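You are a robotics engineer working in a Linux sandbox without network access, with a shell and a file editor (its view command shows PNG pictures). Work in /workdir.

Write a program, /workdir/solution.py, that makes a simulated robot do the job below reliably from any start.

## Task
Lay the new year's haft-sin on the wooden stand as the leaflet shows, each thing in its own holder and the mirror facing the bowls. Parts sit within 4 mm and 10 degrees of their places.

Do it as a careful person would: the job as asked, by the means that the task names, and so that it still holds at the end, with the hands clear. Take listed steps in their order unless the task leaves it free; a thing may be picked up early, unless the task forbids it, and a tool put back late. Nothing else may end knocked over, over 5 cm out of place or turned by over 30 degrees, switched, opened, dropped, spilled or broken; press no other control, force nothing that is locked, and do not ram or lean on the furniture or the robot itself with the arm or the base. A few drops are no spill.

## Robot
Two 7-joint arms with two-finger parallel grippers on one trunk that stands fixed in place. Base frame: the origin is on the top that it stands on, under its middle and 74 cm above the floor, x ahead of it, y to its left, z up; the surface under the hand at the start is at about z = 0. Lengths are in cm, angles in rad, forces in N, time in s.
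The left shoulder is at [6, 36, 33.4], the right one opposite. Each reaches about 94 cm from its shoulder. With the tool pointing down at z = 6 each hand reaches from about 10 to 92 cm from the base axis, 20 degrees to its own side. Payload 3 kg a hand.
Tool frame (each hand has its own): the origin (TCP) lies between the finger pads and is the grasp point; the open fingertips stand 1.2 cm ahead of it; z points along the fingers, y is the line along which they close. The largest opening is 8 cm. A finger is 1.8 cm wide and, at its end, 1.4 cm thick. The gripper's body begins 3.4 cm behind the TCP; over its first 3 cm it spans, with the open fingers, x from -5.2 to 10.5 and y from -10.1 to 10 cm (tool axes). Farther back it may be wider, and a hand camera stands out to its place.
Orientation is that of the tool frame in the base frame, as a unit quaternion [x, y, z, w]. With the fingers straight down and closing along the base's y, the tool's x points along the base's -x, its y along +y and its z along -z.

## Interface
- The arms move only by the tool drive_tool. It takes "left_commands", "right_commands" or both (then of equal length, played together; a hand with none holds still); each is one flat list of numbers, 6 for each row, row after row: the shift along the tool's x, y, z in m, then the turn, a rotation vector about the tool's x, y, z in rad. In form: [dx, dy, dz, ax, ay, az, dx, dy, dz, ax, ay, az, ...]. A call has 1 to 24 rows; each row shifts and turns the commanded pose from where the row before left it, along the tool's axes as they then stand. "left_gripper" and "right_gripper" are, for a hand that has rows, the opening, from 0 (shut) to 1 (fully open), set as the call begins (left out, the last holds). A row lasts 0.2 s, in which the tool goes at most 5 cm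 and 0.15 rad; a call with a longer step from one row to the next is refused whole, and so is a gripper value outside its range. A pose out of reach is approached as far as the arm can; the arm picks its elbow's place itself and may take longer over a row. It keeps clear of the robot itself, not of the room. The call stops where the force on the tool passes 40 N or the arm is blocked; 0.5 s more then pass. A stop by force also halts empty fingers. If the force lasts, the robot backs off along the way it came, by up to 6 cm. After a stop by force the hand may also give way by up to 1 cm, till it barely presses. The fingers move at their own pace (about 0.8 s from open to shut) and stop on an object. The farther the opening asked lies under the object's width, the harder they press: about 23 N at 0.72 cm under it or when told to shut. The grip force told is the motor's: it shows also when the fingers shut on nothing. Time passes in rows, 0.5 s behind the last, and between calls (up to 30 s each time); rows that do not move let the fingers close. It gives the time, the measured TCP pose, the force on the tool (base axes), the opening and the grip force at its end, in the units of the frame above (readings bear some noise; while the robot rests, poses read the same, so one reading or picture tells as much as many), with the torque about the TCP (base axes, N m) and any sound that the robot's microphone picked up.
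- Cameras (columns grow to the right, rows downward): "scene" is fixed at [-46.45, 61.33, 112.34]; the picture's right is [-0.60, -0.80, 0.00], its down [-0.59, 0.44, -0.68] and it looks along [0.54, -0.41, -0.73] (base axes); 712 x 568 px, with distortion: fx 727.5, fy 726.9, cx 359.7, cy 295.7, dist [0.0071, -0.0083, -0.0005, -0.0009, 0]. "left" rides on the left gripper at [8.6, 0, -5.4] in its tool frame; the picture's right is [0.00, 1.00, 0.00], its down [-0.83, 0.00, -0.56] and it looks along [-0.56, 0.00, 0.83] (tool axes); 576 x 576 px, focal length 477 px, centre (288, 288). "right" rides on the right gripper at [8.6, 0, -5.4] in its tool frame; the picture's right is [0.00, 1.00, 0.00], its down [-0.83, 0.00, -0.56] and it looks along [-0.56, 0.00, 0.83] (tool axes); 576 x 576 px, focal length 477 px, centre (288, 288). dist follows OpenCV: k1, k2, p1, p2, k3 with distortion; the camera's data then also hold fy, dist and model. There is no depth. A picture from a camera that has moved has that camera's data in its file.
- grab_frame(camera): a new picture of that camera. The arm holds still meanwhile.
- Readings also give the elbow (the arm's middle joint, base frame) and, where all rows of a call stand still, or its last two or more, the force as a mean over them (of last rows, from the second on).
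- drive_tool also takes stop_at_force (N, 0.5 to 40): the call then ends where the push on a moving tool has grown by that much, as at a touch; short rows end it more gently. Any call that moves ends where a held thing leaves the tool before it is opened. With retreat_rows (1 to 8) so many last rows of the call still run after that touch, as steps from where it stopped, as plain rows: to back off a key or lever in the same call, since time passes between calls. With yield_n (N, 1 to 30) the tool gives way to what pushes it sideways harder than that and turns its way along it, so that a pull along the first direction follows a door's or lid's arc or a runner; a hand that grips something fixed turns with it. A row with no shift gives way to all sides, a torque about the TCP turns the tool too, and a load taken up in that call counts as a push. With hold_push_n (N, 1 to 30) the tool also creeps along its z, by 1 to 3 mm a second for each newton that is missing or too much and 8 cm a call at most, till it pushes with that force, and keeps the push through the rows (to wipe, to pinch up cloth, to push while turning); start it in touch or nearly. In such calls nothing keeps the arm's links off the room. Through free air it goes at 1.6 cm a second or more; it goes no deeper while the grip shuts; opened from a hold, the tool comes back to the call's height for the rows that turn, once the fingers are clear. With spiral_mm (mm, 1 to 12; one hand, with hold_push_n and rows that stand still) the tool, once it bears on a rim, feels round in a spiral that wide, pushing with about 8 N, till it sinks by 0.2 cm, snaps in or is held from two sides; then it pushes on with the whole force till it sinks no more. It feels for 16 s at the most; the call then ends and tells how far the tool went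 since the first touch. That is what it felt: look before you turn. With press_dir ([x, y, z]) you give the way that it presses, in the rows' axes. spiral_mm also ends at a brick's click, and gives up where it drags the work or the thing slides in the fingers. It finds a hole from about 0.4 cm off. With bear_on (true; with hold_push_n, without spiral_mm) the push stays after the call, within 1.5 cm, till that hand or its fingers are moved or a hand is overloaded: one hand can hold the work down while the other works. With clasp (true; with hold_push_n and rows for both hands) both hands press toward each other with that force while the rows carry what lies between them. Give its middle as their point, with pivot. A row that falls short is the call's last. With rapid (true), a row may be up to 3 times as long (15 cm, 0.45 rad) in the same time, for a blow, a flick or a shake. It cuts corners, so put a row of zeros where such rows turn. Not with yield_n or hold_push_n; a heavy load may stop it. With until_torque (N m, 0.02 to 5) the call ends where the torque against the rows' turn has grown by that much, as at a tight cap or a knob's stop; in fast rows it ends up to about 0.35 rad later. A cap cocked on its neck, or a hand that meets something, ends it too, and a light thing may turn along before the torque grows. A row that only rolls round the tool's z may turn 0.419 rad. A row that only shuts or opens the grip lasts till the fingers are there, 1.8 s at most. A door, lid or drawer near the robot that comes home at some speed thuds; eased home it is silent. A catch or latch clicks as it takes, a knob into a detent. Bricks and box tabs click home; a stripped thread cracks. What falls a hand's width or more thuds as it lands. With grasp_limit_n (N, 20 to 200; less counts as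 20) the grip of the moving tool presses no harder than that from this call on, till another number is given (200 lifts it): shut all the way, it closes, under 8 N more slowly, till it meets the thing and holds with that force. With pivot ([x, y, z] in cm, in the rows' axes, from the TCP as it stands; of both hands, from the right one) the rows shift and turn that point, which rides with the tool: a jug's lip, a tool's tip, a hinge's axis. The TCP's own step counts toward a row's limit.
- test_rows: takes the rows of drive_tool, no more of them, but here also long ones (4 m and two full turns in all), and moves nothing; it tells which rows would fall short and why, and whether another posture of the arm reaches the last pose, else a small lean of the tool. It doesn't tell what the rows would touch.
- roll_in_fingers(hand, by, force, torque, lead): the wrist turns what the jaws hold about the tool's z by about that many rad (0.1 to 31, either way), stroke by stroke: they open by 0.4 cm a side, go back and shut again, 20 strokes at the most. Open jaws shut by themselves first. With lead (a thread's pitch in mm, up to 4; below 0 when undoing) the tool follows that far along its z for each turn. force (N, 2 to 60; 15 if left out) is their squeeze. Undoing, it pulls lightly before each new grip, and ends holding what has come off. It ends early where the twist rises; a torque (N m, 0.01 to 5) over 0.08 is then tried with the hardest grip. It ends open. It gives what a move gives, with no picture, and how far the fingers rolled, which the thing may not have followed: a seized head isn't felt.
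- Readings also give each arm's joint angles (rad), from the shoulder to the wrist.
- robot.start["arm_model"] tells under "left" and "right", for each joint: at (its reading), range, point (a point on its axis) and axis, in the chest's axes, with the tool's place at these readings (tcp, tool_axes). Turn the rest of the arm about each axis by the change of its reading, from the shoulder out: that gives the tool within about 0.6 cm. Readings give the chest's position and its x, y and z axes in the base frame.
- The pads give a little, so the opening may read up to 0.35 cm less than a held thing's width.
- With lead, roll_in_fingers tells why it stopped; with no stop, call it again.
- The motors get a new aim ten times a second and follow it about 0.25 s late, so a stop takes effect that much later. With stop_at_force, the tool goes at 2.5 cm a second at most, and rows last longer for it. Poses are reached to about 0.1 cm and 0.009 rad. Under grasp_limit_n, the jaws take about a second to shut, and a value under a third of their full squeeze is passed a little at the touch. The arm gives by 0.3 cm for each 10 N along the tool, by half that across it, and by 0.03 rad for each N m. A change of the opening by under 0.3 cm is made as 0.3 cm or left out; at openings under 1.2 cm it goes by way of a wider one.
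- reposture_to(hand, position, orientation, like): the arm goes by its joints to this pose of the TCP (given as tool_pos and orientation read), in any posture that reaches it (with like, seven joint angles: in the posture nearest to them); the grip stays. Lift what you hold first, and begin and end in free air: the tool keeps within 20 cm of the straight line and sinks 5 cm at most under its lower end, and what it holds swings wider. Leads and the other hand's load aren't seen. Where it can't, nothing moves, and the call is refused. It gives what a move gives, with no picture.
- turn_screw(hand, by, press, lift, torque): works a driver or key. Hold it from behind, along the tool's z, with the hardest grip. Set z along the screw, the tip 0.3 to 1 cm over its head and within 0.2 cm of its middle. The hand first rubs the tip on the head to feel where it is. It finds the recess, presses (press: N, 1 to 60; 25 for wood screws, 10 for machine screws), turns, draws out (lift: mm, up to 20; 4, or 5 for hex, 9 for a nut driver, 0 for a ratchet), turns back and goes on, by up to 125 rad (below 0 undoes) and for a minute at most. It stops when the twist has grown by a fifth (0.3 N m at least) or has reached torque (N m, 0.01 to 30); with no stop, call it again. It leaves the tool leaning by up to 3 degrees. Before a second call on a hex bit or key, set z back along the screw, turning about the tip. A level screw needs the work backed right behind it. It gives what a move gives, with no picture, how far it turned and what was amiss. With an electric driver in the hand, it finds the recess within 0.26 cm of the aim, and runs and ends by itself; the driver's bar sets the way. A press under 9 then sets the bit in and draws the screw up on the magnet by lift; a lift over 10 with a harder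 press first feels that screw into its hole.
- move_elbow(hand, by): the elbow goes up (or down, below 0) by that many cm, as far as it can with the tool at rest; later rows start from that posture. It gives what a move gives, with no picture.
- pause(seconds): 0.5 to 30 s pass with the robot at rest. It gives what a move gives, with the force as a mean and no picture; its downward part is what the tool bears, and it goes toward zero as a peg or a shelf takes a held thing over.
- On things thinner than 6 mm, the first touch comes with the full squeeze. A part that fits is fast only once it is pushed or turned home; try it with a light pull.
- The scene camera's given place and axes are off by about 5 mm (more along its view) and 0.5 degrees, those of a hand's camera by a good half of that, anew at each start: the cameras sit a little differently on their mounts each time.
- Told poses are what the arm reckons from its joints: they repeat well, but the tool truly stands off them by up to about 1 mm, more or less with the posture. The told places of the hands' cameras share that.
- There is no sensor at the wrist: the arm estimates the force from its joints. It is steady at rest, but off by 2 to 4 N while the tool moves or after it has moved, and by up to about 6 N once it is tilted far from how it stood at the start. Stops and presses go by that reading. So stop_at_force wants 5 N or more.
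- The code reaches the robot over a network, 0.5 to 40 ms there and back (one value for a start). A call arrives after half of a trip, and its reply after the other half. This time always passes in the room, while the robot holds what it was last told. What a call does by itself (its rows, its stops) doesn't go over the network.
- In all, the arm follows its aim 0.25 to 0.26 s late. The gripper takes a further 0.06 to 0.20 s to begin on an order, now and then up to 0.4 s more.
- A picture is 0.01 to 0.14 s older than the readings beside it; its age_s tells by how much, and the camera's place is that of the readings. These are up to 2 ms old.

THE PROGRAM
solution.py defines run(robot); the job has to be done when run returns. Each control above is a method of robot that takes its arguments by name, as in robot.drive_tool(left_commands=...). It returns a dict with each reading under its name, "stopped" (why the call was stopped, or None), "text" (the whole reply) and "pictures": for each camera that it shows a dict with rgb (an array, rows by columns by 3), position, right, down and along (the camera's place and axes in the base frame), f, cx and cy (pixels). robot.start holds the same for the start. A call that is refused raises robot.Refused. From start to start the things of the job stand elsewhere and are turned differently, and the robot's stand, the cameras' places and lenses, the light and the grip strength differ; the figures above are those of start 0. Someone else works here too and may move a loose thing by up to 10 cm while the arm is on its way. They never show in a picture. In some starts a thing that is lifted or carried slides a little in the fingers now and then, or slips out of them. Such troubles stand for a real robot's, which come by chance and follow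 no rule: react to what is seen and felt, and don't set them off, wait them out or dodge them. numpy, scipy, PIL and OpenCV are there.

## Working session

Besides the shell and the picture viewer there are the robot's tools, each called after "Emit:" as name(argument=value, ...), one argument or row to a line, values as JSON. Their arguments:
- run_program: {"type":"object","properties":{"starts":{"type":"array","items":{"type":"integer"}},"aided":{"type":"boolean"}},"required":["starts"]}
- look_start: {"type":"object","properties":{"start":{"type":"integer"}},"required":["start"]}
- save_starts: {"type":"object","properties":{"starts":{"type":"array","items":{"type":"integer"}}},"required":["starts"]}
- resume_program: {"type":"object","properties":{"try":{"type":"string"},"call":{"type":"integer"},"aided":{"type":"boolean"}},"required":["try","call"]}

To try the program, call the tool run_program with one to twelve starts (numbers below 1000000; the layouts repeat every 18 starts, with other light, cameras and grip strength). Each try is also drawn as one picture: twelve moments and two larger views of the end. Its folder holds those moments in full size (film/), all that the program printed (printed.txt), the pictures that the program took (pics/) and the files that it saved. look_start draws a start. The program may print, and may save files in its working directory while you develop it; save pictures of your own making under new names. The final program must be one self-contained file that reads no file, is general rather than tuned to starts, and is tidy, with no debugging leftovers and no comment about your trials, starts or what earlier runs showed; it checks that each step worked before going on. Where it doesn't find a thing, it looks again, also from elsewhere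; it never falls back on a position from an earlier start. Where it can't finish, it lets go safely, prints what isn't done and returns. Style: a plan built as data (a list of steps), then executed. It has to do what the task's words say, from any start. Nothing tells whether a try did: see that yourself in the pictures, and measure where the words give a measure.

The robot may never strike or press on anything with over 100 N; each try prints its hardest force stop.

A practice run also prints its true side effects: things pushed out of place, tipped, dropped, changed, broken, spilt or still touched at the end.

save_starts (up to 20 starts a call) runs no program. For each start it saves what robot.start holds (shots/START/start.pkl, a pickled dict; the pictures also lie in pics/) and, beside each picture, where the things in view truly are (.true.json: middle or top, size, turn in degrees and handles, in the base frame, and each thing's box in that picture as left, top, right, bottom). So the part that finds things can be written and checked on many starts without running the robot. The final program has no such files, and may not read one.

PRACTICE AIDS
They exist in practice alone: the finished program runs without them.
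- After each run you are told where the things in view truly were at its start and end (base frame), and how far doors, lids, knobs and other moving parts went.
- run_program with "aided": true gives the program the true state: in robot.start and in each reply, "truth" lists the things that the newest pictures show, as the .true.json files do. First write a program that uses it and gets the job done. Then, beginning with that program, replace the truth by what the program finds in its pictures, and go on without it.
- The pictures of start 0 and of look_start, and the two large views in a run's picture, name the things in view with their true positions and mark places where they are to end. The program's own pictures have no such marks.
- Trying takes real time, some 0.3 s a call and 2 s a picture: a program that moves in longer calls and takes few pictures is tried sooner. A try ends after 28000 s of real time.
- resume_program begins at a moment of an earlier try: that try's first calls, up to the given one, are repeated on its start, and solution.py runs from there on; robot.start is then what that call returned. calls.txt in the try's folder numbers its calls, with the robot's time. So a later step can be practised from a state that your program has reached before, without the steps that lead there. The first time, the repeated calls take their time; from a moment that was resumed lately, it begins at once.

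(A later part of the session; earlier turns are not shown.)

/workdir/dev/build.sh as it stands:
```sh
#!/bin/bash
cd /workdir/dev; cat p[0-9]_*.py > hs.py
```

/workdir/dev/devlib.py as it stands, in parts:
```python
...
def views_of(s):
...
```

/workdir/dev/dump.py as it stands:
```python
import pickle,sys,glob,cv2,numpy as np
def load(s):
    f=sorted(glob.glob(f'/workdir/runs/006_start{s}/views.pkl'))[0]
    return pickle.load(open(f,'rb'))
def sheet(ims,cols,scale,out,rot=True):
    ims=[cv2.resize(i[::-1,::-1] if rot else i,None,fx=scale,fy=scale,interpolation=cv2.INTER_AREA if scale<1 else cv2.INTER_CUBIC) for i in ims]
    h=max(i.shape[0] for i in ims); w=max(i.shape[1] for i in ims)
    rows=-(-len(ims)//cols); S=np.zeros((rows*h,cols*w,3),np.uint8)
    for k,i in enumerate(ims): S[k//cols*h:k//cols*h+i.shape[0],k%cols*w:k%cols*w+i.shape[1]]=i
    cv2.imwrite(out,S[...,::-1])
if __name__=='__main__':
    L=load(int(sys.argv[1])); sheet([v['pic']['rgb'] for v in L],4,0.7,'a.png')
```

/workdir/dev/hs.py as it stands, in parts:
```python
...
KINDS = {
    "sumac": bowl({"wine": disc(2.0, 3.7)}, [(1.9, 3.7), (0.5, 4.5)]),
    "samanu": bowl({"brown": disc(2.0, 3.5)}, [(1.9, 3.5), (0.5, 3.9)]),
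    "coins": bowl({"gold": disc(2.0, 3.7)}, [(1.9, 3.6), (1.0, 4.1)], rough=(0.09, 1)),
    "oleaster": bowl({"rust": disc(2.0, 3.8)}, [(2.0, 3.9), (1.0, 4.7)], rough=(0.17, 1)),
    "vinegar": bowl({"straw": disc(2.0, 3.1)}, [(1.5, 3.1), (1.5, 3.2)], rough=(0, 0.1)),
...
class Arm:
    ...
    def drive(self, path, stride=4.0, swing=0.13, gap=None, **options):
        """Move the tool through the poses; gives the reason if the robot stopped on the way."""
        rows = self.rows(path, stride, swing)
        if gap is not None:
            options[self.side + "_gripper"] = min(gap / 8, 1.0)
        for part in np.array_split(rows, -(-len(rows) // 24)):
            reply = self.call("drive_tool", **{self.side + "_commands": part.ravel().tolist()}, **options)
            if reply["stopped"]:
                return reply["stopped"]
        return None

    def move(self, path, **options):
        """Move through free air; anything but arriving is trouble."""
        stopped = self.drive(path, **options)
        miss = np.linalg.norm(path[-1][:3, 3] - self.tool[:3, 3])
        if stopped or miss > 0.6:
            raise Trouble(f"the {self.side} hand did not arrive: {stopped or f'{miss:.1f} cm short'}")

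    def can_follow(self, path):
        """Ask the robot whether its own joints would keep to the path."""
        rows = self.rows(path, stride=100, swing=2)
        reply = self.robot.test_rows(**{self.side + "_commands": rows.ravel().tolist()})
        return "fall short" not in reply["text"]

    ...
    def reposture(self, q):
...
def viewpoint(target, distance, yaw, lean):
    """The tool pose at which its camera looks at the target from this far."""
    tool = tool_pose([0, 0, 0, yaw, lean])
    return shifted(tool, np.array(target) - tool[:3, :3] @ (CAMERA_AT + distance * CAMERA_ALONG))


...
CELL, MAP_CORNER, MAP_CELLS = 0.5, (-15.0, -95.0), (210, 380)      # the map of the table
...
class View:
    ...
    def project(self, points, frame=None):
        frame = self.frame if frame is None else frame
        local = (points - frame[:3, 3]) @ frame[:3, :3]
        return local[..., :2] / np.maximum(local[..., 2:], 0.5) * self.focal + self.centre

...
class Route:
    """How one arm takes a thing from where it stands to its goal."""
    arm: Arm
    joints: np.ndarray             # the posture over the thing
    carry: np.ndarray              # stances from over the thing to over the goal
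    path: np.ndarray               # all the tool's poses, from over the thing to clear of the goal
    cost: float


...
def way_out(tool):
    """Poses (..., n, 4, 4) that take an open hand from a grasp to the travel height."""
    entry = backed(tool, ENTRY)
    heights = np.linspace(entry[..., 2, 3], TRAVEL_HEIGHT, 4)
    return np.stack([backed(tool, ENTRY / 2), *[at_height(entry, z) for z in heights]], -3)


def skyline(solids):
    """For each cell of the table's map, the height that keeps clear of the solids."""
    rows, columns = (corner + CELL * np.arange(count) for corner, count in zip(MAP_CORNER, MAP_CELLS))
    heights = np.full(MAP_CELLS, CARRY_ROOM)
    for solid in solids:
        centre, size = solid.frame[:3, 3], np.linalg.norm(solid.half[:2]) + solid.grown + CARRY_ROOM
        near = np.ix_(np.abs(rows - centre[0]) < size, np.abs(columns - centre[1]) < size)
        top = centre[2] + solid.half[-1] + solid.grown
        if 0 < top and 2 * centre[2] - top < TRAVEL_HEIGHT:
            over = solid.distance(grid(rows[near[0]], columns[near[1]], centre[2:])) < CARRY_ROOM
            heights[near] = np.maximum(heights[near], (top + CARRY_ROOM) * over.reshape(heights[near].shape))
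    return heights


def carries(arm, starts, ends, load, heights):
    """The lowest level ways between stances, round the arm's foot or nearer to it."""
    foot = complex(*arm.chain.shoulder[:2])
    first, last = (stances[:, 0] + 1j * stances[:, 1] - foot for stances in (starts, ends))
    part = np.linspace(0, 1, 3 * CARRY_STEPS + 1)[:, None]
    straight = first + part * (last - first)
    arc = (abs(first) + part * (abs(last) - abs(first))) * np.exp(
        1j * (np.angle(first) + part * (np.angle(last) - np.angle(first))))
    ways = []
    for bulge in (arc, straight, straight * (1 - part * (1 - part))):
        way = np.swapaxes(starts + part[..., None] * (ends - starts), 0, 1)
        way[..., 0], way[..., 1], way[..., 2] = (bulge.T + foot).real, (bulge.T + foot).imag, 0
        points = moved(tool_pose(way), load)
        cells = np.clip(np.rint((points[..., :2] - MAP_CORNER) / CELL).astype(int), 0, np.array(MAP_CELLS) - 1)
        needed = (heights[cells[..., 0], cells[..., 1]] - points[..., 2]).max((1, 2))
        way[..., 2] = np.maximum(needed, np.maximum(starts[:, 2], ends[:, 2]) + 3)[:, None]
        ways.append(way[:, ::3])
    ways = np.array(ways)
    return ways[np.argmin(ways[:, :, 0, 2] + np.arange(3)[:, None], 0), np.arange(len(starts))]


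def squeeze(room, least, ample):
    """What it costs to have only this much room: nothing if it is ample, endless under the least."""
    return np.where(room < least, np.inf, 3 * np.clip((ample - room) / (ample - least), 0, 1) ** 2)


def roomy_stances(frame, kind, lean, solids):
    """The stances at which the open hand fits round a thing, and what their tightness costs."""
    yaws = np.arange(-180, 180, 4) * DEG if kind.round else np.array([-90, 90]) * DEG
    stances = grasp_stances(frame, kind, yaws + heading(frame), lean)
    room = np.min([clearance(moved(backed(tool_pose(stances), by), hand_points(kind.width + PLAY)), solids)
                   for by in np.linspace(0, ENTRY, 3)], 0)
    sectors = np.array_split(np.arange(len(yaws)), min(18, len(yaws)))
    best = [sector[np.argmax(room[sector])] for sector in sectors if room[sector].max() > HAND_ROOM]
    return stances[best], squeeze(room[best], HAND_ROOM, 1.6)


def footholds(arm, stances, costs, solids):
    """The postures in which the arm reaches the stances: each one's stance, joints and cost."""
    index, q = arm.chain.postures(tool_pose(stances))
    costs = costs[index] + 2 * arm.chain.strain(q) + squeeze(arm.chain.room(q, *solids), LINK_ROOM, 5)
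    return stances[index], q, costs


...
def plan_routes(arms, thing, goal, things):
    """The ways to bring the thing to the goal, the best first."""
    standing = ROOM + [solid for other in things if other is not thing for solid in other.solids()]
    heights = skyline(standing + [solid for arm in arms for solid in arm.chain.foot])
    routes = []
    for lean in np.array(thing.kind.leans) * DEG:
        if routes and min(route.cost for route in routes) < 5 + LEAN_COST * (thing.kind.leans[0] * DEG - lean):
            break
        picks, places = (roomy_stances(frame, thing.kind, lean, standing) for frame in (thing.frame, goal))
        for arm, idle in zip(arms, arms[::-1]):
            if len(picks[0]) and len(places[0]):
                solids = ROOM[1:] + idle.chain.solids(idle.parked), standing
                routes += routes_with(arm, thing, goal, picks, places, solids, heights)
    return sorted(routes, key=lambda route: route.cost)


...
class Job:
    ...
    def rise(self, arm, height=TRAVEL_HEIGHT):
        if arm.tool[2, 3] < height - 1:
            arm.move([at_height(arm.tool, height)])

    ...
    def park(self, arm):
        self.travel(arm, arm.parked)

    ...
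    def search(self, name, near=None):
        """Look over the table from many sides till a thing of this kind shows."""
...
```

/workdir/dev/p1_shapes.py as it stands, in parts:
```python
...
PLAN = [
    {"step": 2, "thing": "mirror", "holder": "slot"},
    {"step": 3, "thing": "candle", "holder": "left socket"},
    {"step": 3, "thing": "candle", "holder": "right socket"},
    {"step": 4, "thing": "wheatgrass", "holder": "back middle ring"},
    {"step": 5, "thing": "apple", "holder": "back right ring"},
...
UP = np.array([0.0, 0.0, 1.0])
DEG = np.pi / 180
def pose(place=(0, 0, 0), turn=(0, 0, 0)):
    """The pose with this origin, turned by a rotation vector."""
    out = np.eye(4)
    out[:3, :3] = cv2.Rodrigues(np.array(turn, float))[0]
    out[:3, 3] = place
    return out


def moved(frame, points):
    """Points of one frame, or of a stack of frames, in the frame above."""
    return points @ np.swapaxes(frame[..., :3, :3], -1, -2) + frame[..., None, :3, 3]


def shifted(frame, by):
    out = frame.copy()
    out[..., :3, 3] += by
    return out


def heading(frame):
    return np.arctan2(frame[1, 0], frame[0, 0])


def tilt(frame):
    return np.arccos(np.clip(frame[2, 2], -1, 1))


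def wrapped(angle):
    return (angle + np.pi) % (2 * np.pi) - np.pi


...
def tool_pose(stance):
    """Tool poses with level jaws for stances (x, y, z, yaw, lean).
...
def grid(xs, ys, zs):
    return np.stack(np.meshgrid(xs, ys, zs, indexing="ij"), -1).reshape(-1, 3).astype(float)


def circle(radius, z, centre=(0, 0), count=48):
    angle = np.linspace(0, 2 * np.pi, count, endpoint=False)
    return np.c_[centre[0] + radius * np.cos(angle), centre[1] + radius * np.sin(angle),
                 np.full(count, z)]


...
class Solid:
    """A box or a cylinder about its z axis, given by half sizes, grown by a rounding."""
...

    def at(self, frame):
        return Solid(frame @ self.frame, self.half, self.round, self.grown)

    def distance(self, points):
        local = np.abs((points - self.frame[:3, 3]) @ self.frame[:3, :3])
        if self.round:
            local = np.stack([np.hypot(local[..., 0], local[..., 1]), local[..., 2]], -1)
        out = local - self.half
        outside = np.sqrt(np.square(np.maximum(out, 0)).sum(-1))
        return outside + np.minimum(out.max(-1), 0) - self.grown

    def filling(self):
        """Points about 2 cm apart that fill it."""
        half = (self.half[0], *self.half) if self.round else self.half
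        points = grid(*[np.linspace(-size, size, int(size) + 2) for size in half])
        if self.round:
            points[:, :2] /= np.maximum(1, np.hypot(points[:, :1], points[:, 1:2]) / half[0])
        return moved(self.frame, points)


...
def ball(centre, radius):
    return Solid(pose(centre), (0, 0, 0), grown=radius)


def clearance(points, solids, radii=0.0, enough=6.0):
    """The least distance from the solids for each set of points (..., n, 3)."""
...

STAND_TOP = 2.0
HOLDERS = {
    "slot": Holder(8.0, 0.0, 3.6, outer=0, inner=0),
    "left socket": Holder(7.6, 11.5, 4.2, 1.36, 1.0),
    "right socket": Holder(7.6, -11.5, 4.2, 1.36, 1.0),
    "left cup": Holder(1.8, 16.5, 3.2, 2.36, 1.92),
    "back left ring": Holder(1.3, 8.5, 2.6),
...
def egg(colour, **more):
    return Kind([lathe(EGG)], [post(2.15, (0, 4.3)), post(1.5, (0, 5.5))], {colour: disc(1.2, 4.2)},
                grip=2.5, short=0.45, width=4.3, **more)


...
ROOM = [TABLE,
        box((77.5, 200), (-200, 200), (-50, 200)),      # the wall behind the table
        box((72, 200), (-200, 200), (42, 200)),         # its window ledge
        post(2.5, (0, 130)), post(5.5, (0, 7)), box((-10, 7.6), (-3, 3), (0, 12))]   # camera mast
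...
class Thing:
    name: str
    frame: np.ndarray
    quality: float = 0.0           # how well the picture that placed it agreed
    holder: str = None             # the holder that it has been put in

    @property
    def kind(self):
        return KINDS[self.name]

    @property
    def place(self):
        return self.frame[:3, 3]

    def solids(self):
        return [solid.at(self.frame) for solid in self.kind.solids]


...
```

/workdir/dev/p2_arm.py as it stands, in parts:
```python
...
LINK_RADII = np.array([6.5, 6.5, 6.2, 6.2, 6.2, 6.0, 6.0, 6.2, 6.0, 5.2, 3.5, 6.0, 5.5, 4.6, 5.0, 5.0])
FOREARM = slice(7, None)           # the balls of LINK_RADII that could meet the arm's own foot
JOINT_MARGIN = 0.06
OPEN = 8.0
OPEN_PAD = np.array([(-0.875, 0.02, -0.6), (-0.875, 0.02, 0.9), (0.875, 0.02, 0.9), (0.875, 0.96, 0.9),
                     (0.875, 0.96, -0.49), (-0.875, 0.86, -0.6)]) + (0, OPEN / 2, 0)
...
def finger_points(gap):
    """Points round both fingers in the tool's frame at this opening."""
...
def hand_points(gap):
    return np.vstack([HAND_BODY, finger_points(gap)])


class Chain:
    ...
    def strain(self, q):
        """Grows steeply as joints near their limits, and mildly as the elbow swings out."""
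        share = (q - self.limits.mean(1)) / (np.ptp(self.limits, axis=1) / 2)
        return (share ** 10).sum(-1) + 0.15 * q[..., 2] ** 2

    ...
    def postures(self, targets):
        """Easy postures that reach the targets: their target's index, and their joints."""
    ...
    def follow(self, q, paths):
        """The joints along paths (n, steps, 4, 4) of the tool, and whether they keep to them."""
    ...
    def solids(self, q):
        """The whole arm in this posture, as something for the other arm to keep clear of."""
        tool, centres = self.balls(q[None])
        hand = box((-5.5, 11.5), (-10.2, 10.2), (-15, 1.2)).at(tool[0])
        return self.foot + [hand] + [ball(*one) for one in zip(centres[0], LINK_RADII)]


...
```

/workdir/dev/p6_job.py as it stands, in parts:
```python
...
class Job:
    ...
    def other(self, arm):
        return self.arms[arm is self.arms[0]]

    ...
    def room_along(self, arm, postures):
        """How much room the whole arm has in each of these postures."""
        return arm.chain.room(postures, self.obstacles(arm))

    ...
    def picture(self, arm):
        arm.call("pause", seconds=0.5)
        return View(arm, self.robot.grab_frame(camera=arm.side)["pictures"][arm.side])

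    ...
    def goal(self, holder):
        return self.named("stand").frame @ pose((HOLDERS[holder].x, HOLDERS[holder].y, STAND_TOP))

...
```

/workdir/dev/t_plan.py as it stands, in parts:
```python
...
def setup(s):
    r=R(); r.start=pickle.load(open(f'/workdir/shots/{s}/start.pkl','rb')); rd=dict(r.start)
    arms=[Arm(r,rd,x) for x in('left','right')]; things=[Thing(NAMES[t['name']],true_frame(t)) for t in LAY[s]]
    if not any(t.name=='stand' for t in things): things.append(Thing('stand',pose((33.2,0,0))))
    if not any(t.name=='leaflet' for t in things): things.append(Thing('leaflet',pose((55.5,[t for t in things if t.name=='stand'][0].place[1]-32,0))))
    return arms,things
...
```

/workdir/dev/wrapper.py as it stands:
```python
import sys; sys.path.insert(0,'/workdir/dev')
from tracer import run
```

```bash
cd /workdir/dev; cp p5_route.py p5_old.txt; cp p6_job.py p6_old.txt; cat > p5_route.py <<'E'
# ------------------------------------------------------------------------------ planning a transfer

TRAVEL_HEIGHT = 30.0               # of the empty hand, over everything on the table
ENTRY = 6.0                        # the last stretch to a grasp goes along the fingers
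PLAY = 1.5                         # how much wider than the thing the jaws open
HAND_ROOM, LINK_ROOM, CARRY_ROOM = 0.35, 1.0, 1.8      # the least clearances
CARRY_STEPS = 10
LEAN_COST = 4.0                    # for each rad of lean
ALL_YAWS = np.arange(-180, 180, 4) * DEG
RIGHTING_LEANS = np.arange(-84, 37, 8) * DEG           # at which a fallen thing may be taken up


@dataclass
class Route:
    """How one arm takes a thing from where it stands to its goal."""
    arm: Arm
    joints: np.ndarray             # the posture over the thing
    carry: np.ndarray              # stances from over the thing to over the goal
    path: np.ndarray               # all the tool's poses, from over the thing to clear of the goal
    cost: float


def jaw_yaw(frame, kind):
    """The yaw, up to half a turn, at which the jaws lie right for a thing; None if any will do."""
    if lies(frame):
        return np.arctan2(frame[1, 2], frame[0, 2])
    return None if kind.round else heading(frame) + np.pi / 2


def grasp_pose(frame, kind, yaw, lean):
    """Where the tool takes a thing, with the fingertips off the ground."""
    tool = backed(tool_pose([*moved(frame, kind.grip * UP[None])[0], yaw, lean]), kind.short)
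    room = moved(tool, finger_points(0))[:, 2].min() - moved(frame, kind.hull)[:, 2].min()
    return shifted(tool, max(0.0, HAND_ROOM + 0.05 - room) * UP)


def backed(tool, by):
    return shifted(tool, -by * tool[..., :3, 2])


def at_height(tool, z):
    return shifted(tool, np.multiply.outer(z - tool[..., 2, 3], UP))


def way_out(tool):
    """Poses (..., n, 4, 4) that take an open hand from a grasp to the travel height."""
    entry = backed(tool, ENTRY)
    heights = np.linspace(entry[..., 2, 3], TRAVEL_HEIGHT, 4)
    return np.stack([backed(tool, ENTRY / 2), *[at_height(entry, z) for z in heights]], -3)


def skyline(solids):
    """For each cell of the table's map, the height that keeps clear of the solids."""
    rows, columns = (corner + CELL * np.arange(count) for corner, count in zip(MAP_CORNER, MAP_CELLS))
    heights = np.full(MAP_CELLS, CARRY_ROOM)
    for solid in solids:
        centre, size = solid.frame[:3, 3], np.linalg.norm(solid.span) + solid.grown + CARRY_ROOM
        near = np.ix_(np.abs(rows - centre[0]) < size, np.abs(columns - centre[1]) < size)
        top = centre[2] + np.abs(solid.frame[2, :3]) @ solid.span + solid.grown
        if 0 < top and 2 * centre[2] - top < TRAVEL_HEIGHT:
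            over = solid.distance(grid(rows[near[0]], columns[near[1]], centre[2:])) < CARRY_ROOM
            heights[near] = np.maximum(heights[near], (top + CARRY_ROOM) * over.reshape(heights[near].shape))
    return heights


def carries(arm, starts, ends, load, heights):
    """The lowest level ways between stances, round the arm's foot or nearer to it."""
    foot = complex(*arm.chain.shoulder[:2])
    first, last = (stances[:, 0] + 1j * stances[:, 1] - foot for stances in (starts, ends))
    part = np.linspace(0, 1, 3 * CARRY_STEPS + 1)[:, None]
    straight = first + part * (last - first)
    arc = (abs(first) + part * (abs(last) - abs(first))) * np.exp(
        1j * (np.angle(first) + part * (np.angle(last) - np.angle(first))))
    ways = []
    for bulge in (arc, straight, straight * (1 - part * (1 - part))):
        way = np.swapaxes(starts + part[..., None] * (ends - starts), 0, 1)
        way[..., 0], way[..., 1], way[..., 2] = (bulge.T + foot).real, (bulge.T + foot).imag, 0
        points = moved(tool_pose(way), load)
        cells = np.clip(np.rint((points[..., :2] - MAP_CORNER) / CELL).astype(int), 0, np.array(MAP_CELLS) - 1)
        needed = (heights[cells[..., 0], cells[..., 1]] - points[..., 2]).max((1, 2))
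        way[..., 2] = np.maximum(needed, np.maximum(starts[:, 2], ends[:, 2]) + 3)[:, None]
        ways.append(way[:, ::3])
    ways = np.array(ways)
    return ways[np.argmin(ways[:, :, 0, 2] + np.arange(3)[:, None], 0), np.arange(len(starts))]


def squeeze(room, least, ample):
    """What it costs to have only this much room: nothing if it is ample, endless under the least."""
    return np.where(room < least, np.inf, 3 * np.clip((ample - room) / (ample - least), 0, 1) ** 2)


def roomy_stances(frame, held, yaws, lean, gap, solids):
    """The stances at which the open hand fits round a thing, and what their tightness costs."""
    stances = np.array([(0, 0, 0, yaw, lean) for yaw in yaws])
    stances[:, :3] = frame[:3, 3] - tool_pose(stances)[:, :3, :3] @ held[:3, 3]
    room = np.min([clearance(moved(backed(tool_pose(stances), by), hand_points(gap)), solids)
                   for by in np.linspace(0, ENTRY, 3)], 0)
    sectors = np.array_split(np.arange(len(yaws)), min(18, len(yaws)))
    best = [sector[np.argmax(room[sector])] for sector in sectors if room[sector].max() > HAND_ROOM]
    return stances[best], squeeze(room[best], HAND_ROOM, 1.6)


def footholds(arm, stances, costs, solids):
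    """The postures in which the arm reaches the stances: each one's stance, joints and cost."""
    index, q = arm.chain.postures(tool_pose(stances))
    costs = costs[index] + 2 * arm.chain.strain(q) + squeeze(arm.chain.room(q, *solids), LINK_ROOM, 5)
    return stances[index], q, costs


def routes_with(arm, picks, places, load, solids, heights):
    """The routes that one arm has between roomy stances."""
    chain = arm.chain
    picks, pick_q, pick_cost = footholds(arm, *picks, solids)
    places, place_q, place_cost = footholds(arm, *places, solids)
    costs = pick_cost[:, None] + place_cost + 0.3 * np.abs(pick_q[:, None] - place_q).sum(2)
    order = np.argsort(costs, None)[:np.isfinite(costs).sum()]
    for batch in range(0, min(len(order), 240), 40):
        i, j = np.tile(np.unravel_index(order[batch:batch + 40], costs.shape), 2)
        starts, ends = picks[i], places[j]
        turn = wrapped(ends[:, 3] - starts[:, 3])
        ends[:, 3] = starts[:, 3] + turn - 2 * np.pi * np.sign(turn) * (np.arange(len(i)) >= len(i) / 2)
        carry = carries(arm, starts, ends, load, heights)
        grasp, release = tool_pose(starts)[:, None], tool_pose(ends)[:, None]
        rising, rises = chain.follow(pick_q[i], way_out(grasp[:, 0]))
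        onward = np.concatenate([tool_pose(carry), release, way_out(release[:, 0])], 1)
        carrying, arrives = chain.follow(pick_q[i], onward)
        q = np.concatenate([rising, carrying], 1)
        good = np.flatnonzero(rises & arrives & (carry[:, 0, 2] < TRAVEL_HEIGHT + 5))
        if len(good):
            cost = (costs[i, j][good] + 2 * chain.strain(q[good]).max(1) + 0.15 * carry[good, 0, 2]
                    + squeeze(chain.room(q[good], *solids).min(1), LINK_ROOM, 5))
            path = np.concatenate([way_out(grasp[:, 0])[:, -4::-1], grasp, onward[:, :-3], onward[:, -1:]], 1)
            found = [Route(arm, rising[k, -1], carry[k], path[k], c) for k, c in zip(good, cost) if c < np.inf]
            if found:
                return found
    return []


def holds(thing, goal):
    """Ways to hold a thing, the plainest first: cost, then yaws and lean at it and at the goal.

    A fallen thing is stood up by a change of the lean on the way.
    """
    kind = thing.kind
    yaws = [jaw_yaw(frame, kind) for frame in (thing.frame, goal)]
    righting = tilt(thing.frame) if lies(thing.frame) and not lies(goal) else 0.0
    found = []
    for lean in RIGHTING_LEANS if righting else np.array(kind.leans) * DEG:
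        for half in (0.0,) if yaws[0] is None else (0.0, np.pi):
            first, last = (ALL_YAWS if yaw is None else [yaw + half] for yaw in yaws)
            leans = np.array([lean, lean + righting * np.cos(half)])
            if -95 * DEG < leans[1] < 60 * DEG:
                cost = LEAN_COST * (np.abs(leans - kind.leans[0] * DEG) + np.maximum(leans, 0)).max()
                found.append((cost, first, leans[0], last, leans[1]))
    return sorted(found, key=lambda hold: hold[0])


def plan_routes(arms, thing, goal, things):
    """The ways to bring the thing to the goal, the best first."""
    kind, routes = thing.kind, []
    standing = ROOM + [solid for other in things if other is not thing for solid in other.solids()]
    heights = skyline(standing + [solid for arm in arms for solid in arm.chain.foot])
    for cost, pick_yaws, pick_lean, place_yaws, place_lean in holds(thing, goal):
        if routes and min(route.cost for route in routes) < 5 + cost:
            break
        frame = thing.frame if lies(thing.frame) else pose(thing.place, heading(thing.frame) * UP)
        held = np.linalg.inv(grasp_pose(frame, kind, pick_yaws[0], pick_lean)) @ frame
        load = np.vstack([hand_points(kind.width)[::2], *[solid.at(held).filling() for solid in kind.solids]])
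        picks = roomy_stances(frame, held, pick_yaws, pick_lean, kind.width + PLAY, standing)
        places = roomy_stances(goal, held, place_yaws, place_lean, kind.width + PLAY, standing)
        for arm, idle in zip(arms, arms[::-1]) if len(picks[0]) and len(places[0]) else ():
            solids = ROOM[1:] + idle.chain.solids(idle.parked), standing
            routes += [replace(route, cost=route.cost + cost)
                       for route in routes_with(arm, picks, places, load, solids, heights)]
    return sorted(routes, key=lambda route: route.cost)


def free_spots(arms, thing, things):
    """Poses for the thing on the table with room all round, those handy for both arms first."""
    spots = grid(np.arange(12, 64, 3), np.arange(-57, 58, 3), [0])
    solids = ROOM[1:] + [solid for arm in arms for solid in arm.chain.foot]
    solids += [solid for other in things if other is not thing for solid in other.solids()]
    room = clearance(spots[:, None] + 1.5 * UP, solids, enough=12.0)
    reach = np.array([np.linalg.norm(spots[:, :2] - arm.chain.shoulder[:2], axis=1) for arm in arms])
    chosen = []
    for i in np.argsort(np.square((reach - 48) / 12).sum(0) - room):
        if room[i] > 5 and all(np.linalg.norm(spots[i] - spot) > 9 for spot in [thing.place, *chosen]):
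            chosen.append(spots[i])
    return [pose(spot) for spot in chosen[:8]]


def detours(arms, thing, goal, things):
    """Moves, of the thing or of one in its way, after which it can be brought to the goal."""
    loose = [other for other in things if other is thing or other.kind.width > 4 and not other.holder]
    for mover in sorted(loose, key=lambda other: np.linalg.norm(other.place - thing.place))[:4]:
        for spot in free_spots(arms, mover, things):
            after = [replace(other, frame=spot) if other is mover else other for other in things]
            if (plan_routes(arms, mover, spot, things)
                    and plan_routes(arms, after[things.index(thing)], goal, after)):
                yield mover, spot


E
python3 - <<'E'
s=open('p1_shapes.py').read()
s=s.replace('''    def at(self, frame):
        return Solid(frame @ self.frame, self.half, self.round, self.grown)
''','''    @property
    def span(self):
        """The half sizes of the box round it."""
        return np.array((self.half[0], *self.half) if self.round else self.half)

    def at(self, frame):
        return replace(self, frame=frame @ self.frame)
''')
s=s.replace('''        half = (self.half[0], *self.half) if self.round else self.half
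        points = grid(*[np.linspace(-size, size, int(size) + 2) for size in half])
        if self.round:
            points[:, :2] /= np.maximum(1, np.hypot(points[:, :1], points[:, 1:2]) / half[0])
''','''        points = grid(*[np.linspace(-size, size, int(size) + 2) for size in self.span])
        if self.round:
            points[:, :2] /= np.maximum(1, np.hypot(points[:, :1], points[:, 1:2]) / self.half[0])
''')
s=s.replace('''def wrapped(angle):''','''def lies(frame):
    return tilt(frame) > 25 * DEG


def wrapped(angle):''')
s=s.replace("STAND_TOP = 2.0","STAND_TOP = 1.8").replace("grip=2.5, short=0.45","grip=2.6, short=0.45")
open('p1_shapes.py','w').write(s)
s=open('p2_arm.py').read()
s=s.replace('''        return self.foot + [hand] + [ball(*one) for one in zip(centres[0], LINK_RADII)]''','''        parts = self.foot + [hand] + [ball(*one) for one in zip(centres[0], LINK_RADII)]
        return [replace(part, grown=part.grown + ARM_MARGIN) for part in parts]''')
s=s.replace("JOINT_MARGIN = 0.06\n","JOINT_MARGIN = 0.06\nARM_MARGIN = 1.6                   # by which the robot keeps its arms apart\n")
open('p2_arm.py','w').write(s)
E
./build.sh; cat > t_park.py <<'E'
from t_plan import *
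from multiprocessing import Pool
def go(a):
    s,parked=a
    arms,things=setup(s); stand=[t for t in things if t.name=='stand'][0]; out=[]; cs=[]
    if parked:
        for arm in arms: arm.parked=np.array(parked)
    for step in PLAN:
        c=[t for t in things if t.name==step['thing'] and not t.holder]
        if not c: continue
        h=HOLDERS[step['holder']]; goal=stand.frame@pose((h.x,h.y,STAND_TOP)); th=min(c,key=lambda t:np.linalg.norm(t.place-goal[:3,3]))
        rs=plan_routes(arms,th,goal,things)
        if rs: cs.append(rs[0].cost)
        else:
            t0=time.time(); d=next(detours(arms,th,goal,things),None)
            out.append(f'{s}:{th.name[:4]}({th.place[0]:.0f},{th.place[1]:.0f})'+(f'>{"" if d[0] is th else d[0].name[:4]}({d[1][0,3]:.0f},{d[1][1,3]:.0f})' if d else '**FAIL')+f'{time.time()-t0:.0f}s')
            if d: d[0].frame=d[1]
        th.frame=goal; th.holder=step['holder']
    return out,cs
if __name__=='__main__':
  for parked in eval(sys.argv[1]):
    t0=time.time()
    with Pool(2) as p: R=p.map(go,[(s,parked) for s in (eval(sys.argv[2]) if len(sys.argv)>2 else range(18))],1)
    print(parked,'%.0fs'%(time.time()-t0),'mean cost %.2f'%np.mean(sum([r[1] for r in R],[])),*sum([r[0] for r in R],[]),flush=True)
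E
export OMP_NUM_THREADS=1 OPENBLAS_NUM_THREADS=1; timeout 570 python3 t_park.py "[[-1.57,0,0,1.6,0,1.6,-0.75]]"
```

```text
[-1.57, 0, 0, 1.6, 0, 1.6, -0.75] 381s mean cost 6.50 0:coin(23,-37)>(12,-15)10s 1:appl(25,40)>(57,9)5s 1:coin(15,-51)>(54,-9)7s 2:garl(6,-23)**FAIL109s 3:appl(15,48)>(30,-33)9s 3:sama(56,26)>(27,-12)3s 4:sama(26,44)>(57,12)4s 6:garl(13,-12)>(57,18)6s 7:sama(5,16)>(12,-12)9s 7:coin(23,-35)>(12,-12)9s 8:suma(16,-67)>(57,0)2s 9:yell(3,-22)**FAIL112s 11:appl(30,19)>(33,9)3s 11:coin(23,-48)>(30,12)5s 13:olea(25,36)>(57,15)5s 14:coin(14,-23)>(57,15)3s 15:suma(11,-21)>(57,0)3s 15:coin(17,-46)>(12,-12)11s 17:coin(26,-54)>(36,24)3s
```

```bash
cd /workdir/dev; cat > t_why.py <<'E'
from t_plan import *
def why(s,name,leans,parked=None):
    arms,things=setup(s); stand=[t for t in things if t.name=='stand'][0]
    if parked:
        for a in arms: a.parked=np.array(parked)
    for step in PLAN:
        c=[t for t in things if t.name==step['thing'] and not t.holder]
        if not c: continue
        h=HOLDERS[step['holder']]; goal=stand.frame@pose((h.x,h.y,STAND_TOP)); th=min(c,key=lambda t:np.linalg.norm(t.place-goal[:3,3]))
        if th.name==name: break
        th.frame=goal; th.holder=step['holder']
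    standing=ROOM+[x for o in things if o is not th for x in o.solids()]; k=th.kind
    print('==',s,name,th.place,goal[:3,3])
    for lean in leans:
        yaws=np.arange(-180,180,6); tools=np.array([grasp_pose(th.frame,k,y*DEG,lean*DEG) for y in yaws])
        room=np.min([clearance(moved(backed(tools,by),hand_points(k.width+PLAY)),standing) for by in np.linspace(0,ENTRY,4)],0)
        u=np.flatnonzero(room>HAND_ROOM); line=f'{lean}: hand {len(u)} '
        for arm,idle in zip(arms,arms[::-1]):
            if not len(u): continue
            i,q=arm.chain.postures(tools[u])
            if not len(q): line+=f'[{arm.side[0]} -] '; continue
            sol=ROOM[1:]+idle.chain.solids(idle.parked)
            lc=arm.chain.room(q,sol,standing); up,ok=arm.chain.follow(q,way_out(tools[u][i])); lu=np.where(ok,arm.chain.room(up,sol,standing).min(1),-9)
            b=np.argmax(lc); c=np.argmax(np.minimum(lc,lu))
            line+=f'[{arm.side[0]} ik {len(q)} best {lc[b]:.1f}@{yaws[u][i[b]]} (up {lu[b]:.1f}) with up {min(lc[c],lu[c]):.1f}@{yaws[u][i[c]]}] '
        print(line)
if __name__=='__main__':
    for a in sys.argv[1:]:
        s,n=a.split(':'); why(int(s),n,(24,12,0,-12,-24,-36,-48,-60),[-1.57,0,0,1.6,0,1.6,-0.75])
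E
python3 t_why.py 2:garlic "9:yellow egg"
```

```text
== 2 garlic [  6.5 -22.9   0. ] [34.5 18.5  1.8]
24: hand 52 [l ik 80 best -0.7@-84 (up -5.6) with up -2.6@-150] [r ik 35 best 0.9@-138 (up -9.0) with up -9.0@-162] 
12: hand 60 [l ik 77 best -1.6@-138 (up -2.3) with up -2.3@-138] [r ik 65 best -0.0@-138 (up -9.0) with up -9.0@-114] 
0: hand 60 [l ik 68 best -2.6@-84 (up -6.2) with up -3.6@42] [r -] 
-12: hand 60 [l ik 69 best -1.3@42 (up -2.3) with up -2.3@48] [r ik 61 best 0.3@42 (up -9.0) with up -9.0@108] 
-24: hand 60 [l ik 99 best -1.2@42 (up -0.8) with up -1.2@42] [r ik 24 best 0.4@42 (up -9.0) with up -9.0@156] 
-36: hand 60 [l ik 95 best -0.5@36 (up -9.0) with up -0.5@36] [r ik 25 best 1.1@36 (up -9.0) with up -2.0@96] 
-48: hand 43 [l ik 52 best -0.2@42 (up 1.5) with up -0.2@42] [r ik 21 best 1.4@42 (up 3.1) with up 1.4@42] 
-60: hand 34 [l ik 28 best -0.8@36 (up 1.3) with up -0.8@36] [r ik 15 best 0.8@36 (up 2.9) with up 0.8@36] 
== 9 yellow egg [  2.7 -21.7   0. ] [35.  -6.5  1.8]
24: hand 60 [l ik 110 best 0.3@-102 (up -7.1) with up -1.8@-132] [r ik 48 best 1.7@-120 (up -9.0) with up -9.0@-150] 
12: hand 60 [l ik 80 best -1.7@-132 (up -3.7) with up -3.7@-132] [r ik 75 best 0.8@-90 (up -9.0) with up -9.0@-108] 
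0: hand 60 [l ik 70 best -2.9@66 (up -9.0) with up -3.1@42] [r ik 115 best -0.3@-126 (up -9.0) with up -9.0@-84] 
-12: hand 60 [l ik 69 best -0.7@54 (up -3.1) with up -1.4@48] [r ik 69 best 0.9@54 (up -9.0) with up -9.0@102] 
-24: hand 60 [l ik 96 best -0.2@54 (up -2.2) with up -0.8@48] [r ik 30 best 1.4@54 (up -9.0) with up -9.0@168] 
-36: hand 60 [l ik 89 best 0.1@60 (up -9.0) with up -0.7@48] [r ik 34 best 0.8@114 (up -0.6) with up 0.5@120] 
-48: hand 56 [l ik 71 best -0.0@78 (up -0.3) with up -0.3@78] [r ik 41 best 0.9@54 (up 0.1) with up 0.8@48] 
-60: hand 43 [l ik 39 best -1.2@42 (up 0.5) with up -1.2@42] [r ik 24 best 0.4@42 (up 1.0) with up 0.4@42] 
```

```bash
cd /workdir/dev; cat > ../solution.py <<'E'
import sys,re; sys.path.insert(0,'/workdir/dev')
from devlib import *
def run(robot):
    job=Job(robot); L,R=job.arms; out=open('probe.txt','w')
    for a in job.arms: a.parked=np.array([-1.57,0,0,1.6,0,1.6,-0.75]); job.rise(a,40)
    for a in sorted(job.arms, key=lambda arm: -arm.sign * arm.tool[1, 3]): job.park(a)
    job.things=[Thing('leaflet',pose((56,-22,0)))]
    for arm in (L,R):
      idle=job.other(arm); job.park(idle)
      for name,place in (('garlic',(6.5,-22.9,0)),('yellow egg',(2.7,-21.7,0))):
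        for lean in (24,-12,-24,-36,-48):
          line=f'{arm.side} {name} {lean}:'
          for yaw in ((30,45,60,75,90) if lean<0 else (-135,-120,-105,-90)):
            g=grasp_pose(pose(place),KINDS[name],yaw*DEG,lean*DEG)
            i,q=arm.chain.postures(g[None])
            if not len(q): continue
            sol=ROOM[1:]+idle.chain.solids(idle.parked); rm=arm.chain.room(q,sol); b=np.argmax(rm)
            if rm[b]<-4: continue
            top=shifted(backed(g,ENTRY),(8,5,10))
            path=np.array([backed(g,3),backed(g,ENTRY),shifted(backed(g,ENTRY),(4,2.5,5)),top]); up,ok=arm.chain.follow(q[b:b+1],path[None])
            if not ok[0]: line+=f' {yaw}:nofollow'; continue
            try: arm.reposture(up[0,-1])
            except Trouble as e: line+=f' {yaw}:refused'; continue
            r=robot.test_rows(**{arm.side+'_commands':arm.rows([backed(g,ENTRY),g],100,2).ravel().tolist()})['text']
            m=re.search(r'row (\d+): (.*?); short by ([\d.]+) cm',r)
            line+=f' {yaw}:{rm[b]:.1f}'+(f'[r{m.group(1)} {m.group(2)[-8:]} {m.group(3)}]' if m else '[OK]' if 'fall short' not in r else '[?]')
          print(line,file=out,flush=True)
      arm.move([shifted(arm.tool,(8,0,10))])
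E
```

```text
(no output)
```

Emit:
run_program(
  starts=[5],
  aided=true,
)

```text
start 5: the program crashed; ended at 135 s after 84 calls; force stops 0; side effects: none; picture: runs/016_start5/film.png
truly, at the start (base frame, cm): sumac bowl middle [10.1, -8.9, 2.3], turned -145.0 degrees; samanu bowl middle [36.7, 24.8, 2.0], turned 44.0 degrees; coin bowl middle [30.5, -45.8, 2.0], turned 70.0 degrees; oleaster bowl middle [13.5, 19.2, 2.4], turned 95.0 degrees; vinegar bowl middle [8.7, -20.7, 1.8], turned -32.0 degrees; wheatgrass bowl middle [25.6, 38.7, 4.4], turned -18.0 degrees; small apple middle [35.1, 38.7, 2.6], turned -112.0 degrees; brass mirror middle [51.6, 27.9, 9.1], turned -123.0 degrees; red taper candle middle [52.6, 35.0, 6.3], turned -123.0 degrees; blue wooden egg middle [48.7, -52.7, 2.7], turned -124.0 degrees; red taper candle middle [45.6, 24.0, 6.3], turned -123.0 degrees; yellow wooden egg middle [52.6, -10.7, 2.7], turned -152.0 degrees; wooden stand middle [33.2, -5.0, 2.1], turned -90.0 degrees; candle holder middle [50.1, 28.8, 1.4], turned -123.0 degrees
truly, at the end (base frame, cm): sumac bowl middle [10.1, -8.9, 2.3], turned -145.0 degrees; samanu bowl middle [36.7, 24.8, 2.0], turned 44.0 degrees; coin bowl middle [30.5, -45.8, 2.0], turned 70.0 degrees; oleaster bowl middle [13.5, 19.2, 2.4], turned 95.0 degrees; vinegar bowl middle [8.7, -20.7, 1.8], turned -32.0 degrees; garlic bowl middle [35.1, -34.9, 2.9], turned 173.0 degrees; wheatgrass bowl middle [25.6, 38.7, 4.4], turned -18.0 degrees; small apple middle [35.1, 38.7, 2.6], turned -112.0 degrees; brass mirror middle [51.6, 27.9, 9.1], turned -123.0 degrees; red taper candle middle [52.6, 35.0, 6.3], turned -123.0 degrees; blue wooden egg middle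 [48.7, -52.7, 2.7], turned -124.0 degrees; red taper candle middle [45.6, 24.0, 6.3], turned -123.0 degrees; yellow wooden egg middle [52.6, -10.7, 2.7], turned -152.0 degrees; wooden stand middle [33.2, -5.0, 2.1], turned -90.0 degrees
Traceback (most recent call last):
  File "solution.py", line 9, in run
    idle=job.other(arm); job.park(idle)
                         ~~~~~~~~^^^^^^
  File "/workdir/dev/hs.py", line 1231, in park
    self.travel(arm, arm.parked)
    ~~~~~~~~~~~^^^^^^^^^^^^^^^^^
  File "/workdir/dev/hs.py", line 1227, in travel
    raise Trouble(f"the {arm.side} arm has no free way")
hs.Trouble: the left arm has no free way
```

```bash
cd /workdir; cp dev/wrapper.py solution.py; cat runs/016_start5/probe.txt
```

```text
left garlic 24: -135:-0.8[r2 t's body 4.0] -120:-0.8[r2 t's body 1.2] -105:-0.8[r2 t's body 1.0] -90:-0.6[OK]
left garlic -12: 30:nofollow 45:-1.8[r1 ther arm 1.1]
left garlic -24: 30:nofollow 45:-1.7[r2 t's body 4.0] 60:-3.4[r2 t's body 3.7] 75:-3.4[r2 t's body 4.0] 90:-3.4[r2 t's body 3.9]
left garlic -36: 30:-1.5[r2 t's body 5.6] 45:nofollow 60:-1.8[r2 t's body 2.9] 75:-1.8[r2 t's body 2.9] 90:-1.8[r2 t's body 2.9]
left garlic -48: 30:-1.2[r2 t's body 4.4] 45:0.1[r2 t's body 2.2] 60:-0.7[r2 t's body 0.4] 75:-0.1[OK] 90:0.2[OK]
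left yellow egg 24: -135:-1.1[r2 t's body 5.0] -120:-0.2[OK] -105:0.2[OK] -90:-3.6[OK]
left yellow egg -12: 30:-3.9[r1 t's body 4.0] 45:-1.9[r1 t's body 2.7] 60:-0.7[r2 t's body 5.6] 75:-3.1[r2 t's body 5.6]
left yellow egg -24: 30:nofollow 45:-1.1[r2 t's body 5.0] 60:-0.4[r2 t's body 1.0] 75:-2.0[r2 t's body 4.3] 90:-2.8[r2 t's body 4.4]
left yellow egg -36: 30:-2.6[r1 t's body 0.6] 45:nofollow 60:0.1[OK] 75:-0.5[OK] 90:-0.8[OK]
left yellow egg -48: 30:nofollow 45:-1.0[r2 t's body 1.2] 60:-3.6[OK] 75:0.9[OK] 90:-3.3[r1 t's body 1.6]
```

```bash
cd /workdir/dev; ls ../runs | tr '\n' ' '; python3 - <<'E'
from devlib import *
ims=[]
for s,cam in ((13,(17,-75,70)),(16,(19,-83,72)),(7,(8,94,40))):
    try: arms,V,T=views_of(s)
    except Exception as e: print(s,e); continue
    p=np.array([*cam[:2],0.]); v=min(V,key=lambda v:np.linalg.norm(v.project(p)-288))
    im=v.rgb.astype('u1'); u=v.project(p); cv2.circle(im,(int(u[0]),int(u[1])),9,(255,0,255),2); ims.append(im); print(s,u)
sheet(ims,3,.7,'a.png')
E
```

```text
002_start1 003_start12 004_start12 005_start12 006_start18 006_start19 006_start20 006_start21 006_start22 006_start23 006_start24 006_start25 006_start26 006_start27 006_start28 006_start29 007_start4 008_start4 009_start4 010_start4 011_start4 012_start4 013_start0 013_start1 013_start2 013_start3 013_start5 013_start6 014_start12 015_start12 016_start5 13 list index out of range
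16 list index out of range
7 list index out of rangeTraceback (most recent call last):
  File "<stdin>", line 8, in <module>
  File "/workdir/dev/dump.py", line 7, in sheet
    h=max(i.shape[0] for i in ims); w=max(i.shape[1] for i in ims)
ValueError: max() iterable argument is empty
```

View /workdir/dev/a.png

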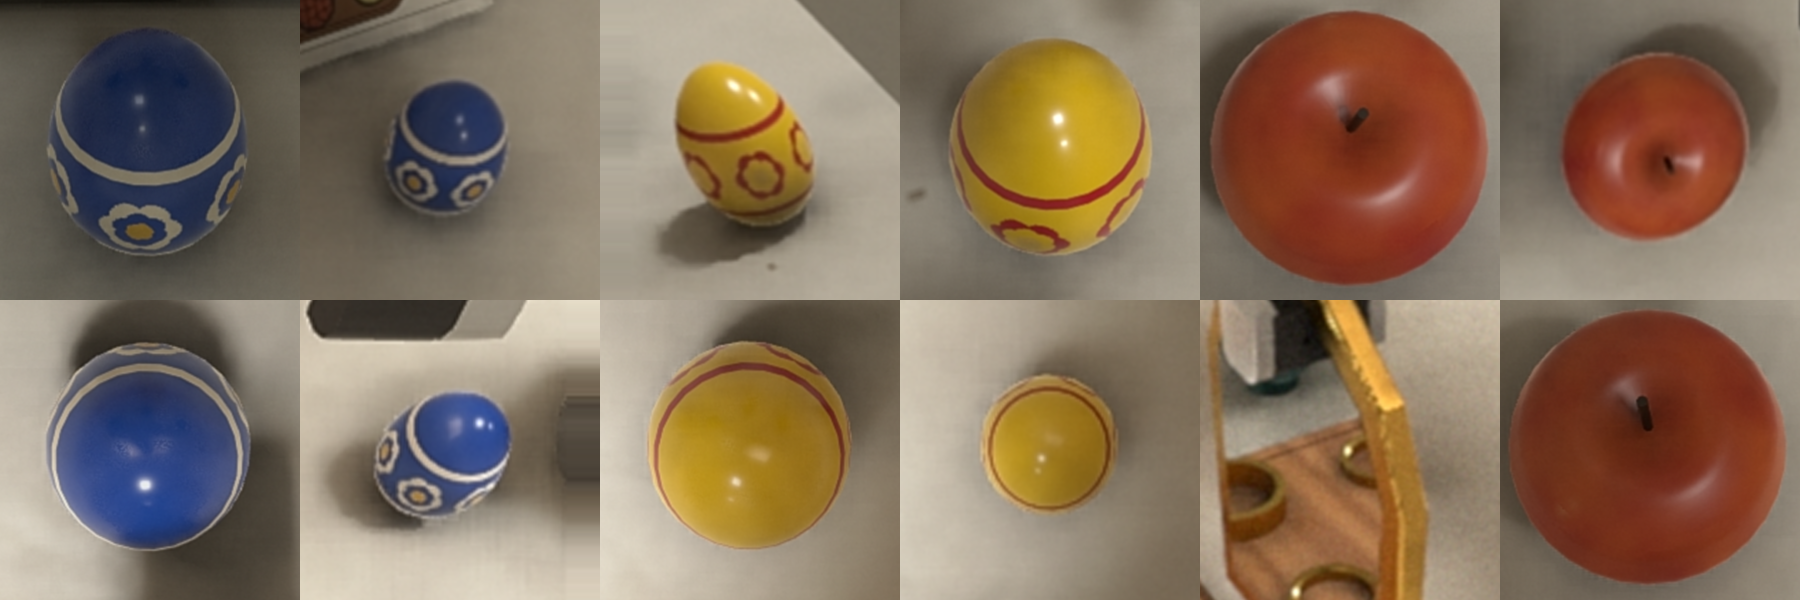

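```bash
cd /workdir/dev; ls ../runs/013_start1/film | head -20; python3 - <<'E'
import cv2,glob
f=sorted(glob.glob('/workdir/runs/013_start1/film/*'))
ims=[cv2.imread(x) for x in (f[0],f[-1]) ]
print([i.shape for i in ims])
h=420; cv2.imwrite('a.png',cv2.hconcat([cv2.resize(i,(int(i.shape[1]*h/i.shape[0]),h)) for i in ims]))
E
```

```text
00_0s.png
01_35s.png
02_61s.png
03_107s.png
04_155s.png
05_197s.png
06_279s.png
07_351s.png
08_500s.png
09_693s.png
10_770s.png
11_888s.png
[(400, 640, 3), (400, 640, 3)]
```

View /workdir/dev/a.png

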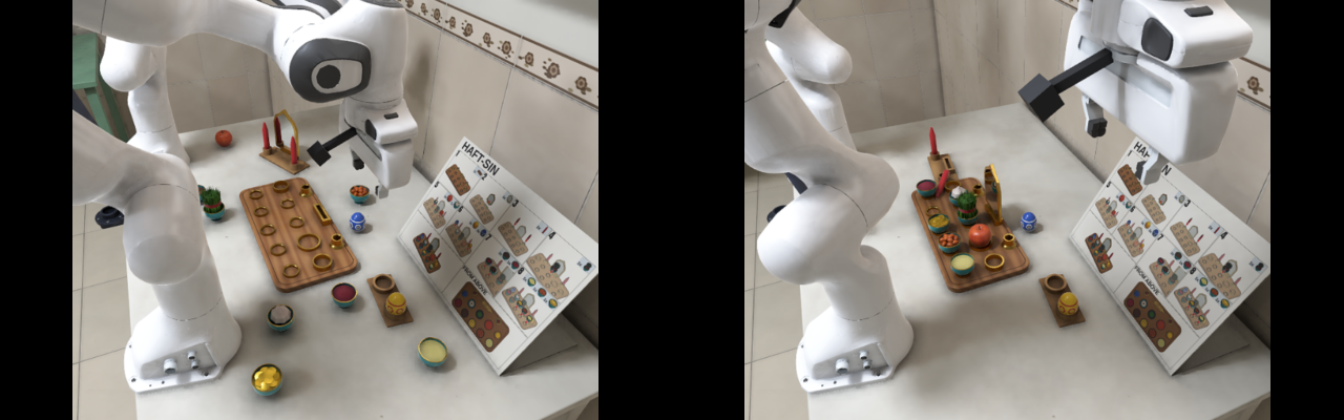

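```bash
cd /workdir/dev; cat > ../solution.py <<'E'
import sys,re; sys.path.insert(0,'/workdir/dev')
from devlib import *
def run(robot):
    job=Job(robot); L,R=job.arms
    c=np.array(robot.start['pictures']['scene']['position'])
    for a in job.arms:
        t=a.tool; t[0,3]=min(t[0,3],60); a.move([shifted(t,2*UP),at_height(t,42)])
    for a in sorted(job.arms, key=lambda arm: -arm.sign * arm.tool[1, 3]):
        if a is L: job.park(a)
    d=c-np.array([42,-10,55]); yaw=np.arctan2(d[1],d[0])
    for lean in (50,65):
      for dist in (55,65):
        if job.reach(R,viewpoint(c-UP*12,dist,yaw,lean*DEG),1.0):
            v=job.picture(R); im=v.rgb.astype('u1'); u=v.project(c); cv2.circle(im,(int(u[0]),int(u[1])),40,(255,0,255),1); cv2.imwrite('cam.png',im[::-1,::-1,::-1]); return
E
sed -i 's/^        return arm.chain.room(postures, self.obstacles(arm))/        return arm.chain.room(postures, self.obstacles(arm))/' p6_job.py
```

```text
(no output)
```

Emit:
run_program(
  starts=[13],
  aided=true,
)

```text
start 13: the program ran to its end; ended at 12 s after 7 calls; force stops 0; side effects: none; picture: runs/017_start13/film.png
truly, at the start (base frame, cm): sumac bowl middle [17.5, 3.5, 2.3], turned 65.0 degrees; samanu bowl middle [15.0, 16.1, 2.0], turned -126.0 degrees; oleaster bowl middle [25.3, 35.6, 2.4], turned -94.0 degrees; vinegar bowl middle [30.4, -24.6, 1.8], turned 15.0 degrees; garlic bowl middle [14.3, -16.3, 2.9], turned 106.0 degrees; wheatgrass bowl middle [53.9, 24.9, 4.4], turned -15.0 degrees; small apple middle [25.0, 60.0, 2.6], turned -156.0 degrees; brass mirror middle [42.9, 44.9, 9.1], turned -58.0 degrees; red taper candle middle [36.8, 48.8, 6.3], turned -58.0 degrees; blue wooden egg middle [16.4, -5.8, 2.7], turned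 112.0 degrees; red taper candle middle [43.8, 37.8, 6.3], turned -58.0 degrees; yellow wooden egg middle [49.2, -6.1, 2.7], turned 167.0 degrees; wooden stand middle [33.2, 10.0, 2.1], turned -90.0 degrees; leaflet middle [65.0, -17.9, 13.3], turned -86.0 degrees; candle holder middle [41.3, 43.9, 1.4], turned -58.0 degrees; egg rest middle [43.0, -21.5, 1.0], turned -90.0 degrees
truly, at the end (base frame, cm): vinegar bowl middle [30.4, -24.6, 1.8], turned 15.0 degrees; garlic bowl middle [14.3, -16.3, 2.9], turned 106.0 degrees; wheatgrass bowl middle [53.9, 24.9, 4.4], turned -15.0 degrees; brass mirror middle [42.9, 44.9, 9.1], turned -58.0 degrees; red taper candle middle [36.8, 48.8, 6.3], turned -58.0 degrees; red taper candle middle [43.8, 37.8, 6.3], turned -58.0 degrees; yellow wooden egg middle [49.2, -6.1, 2.7], turned 167.0 degrees
```

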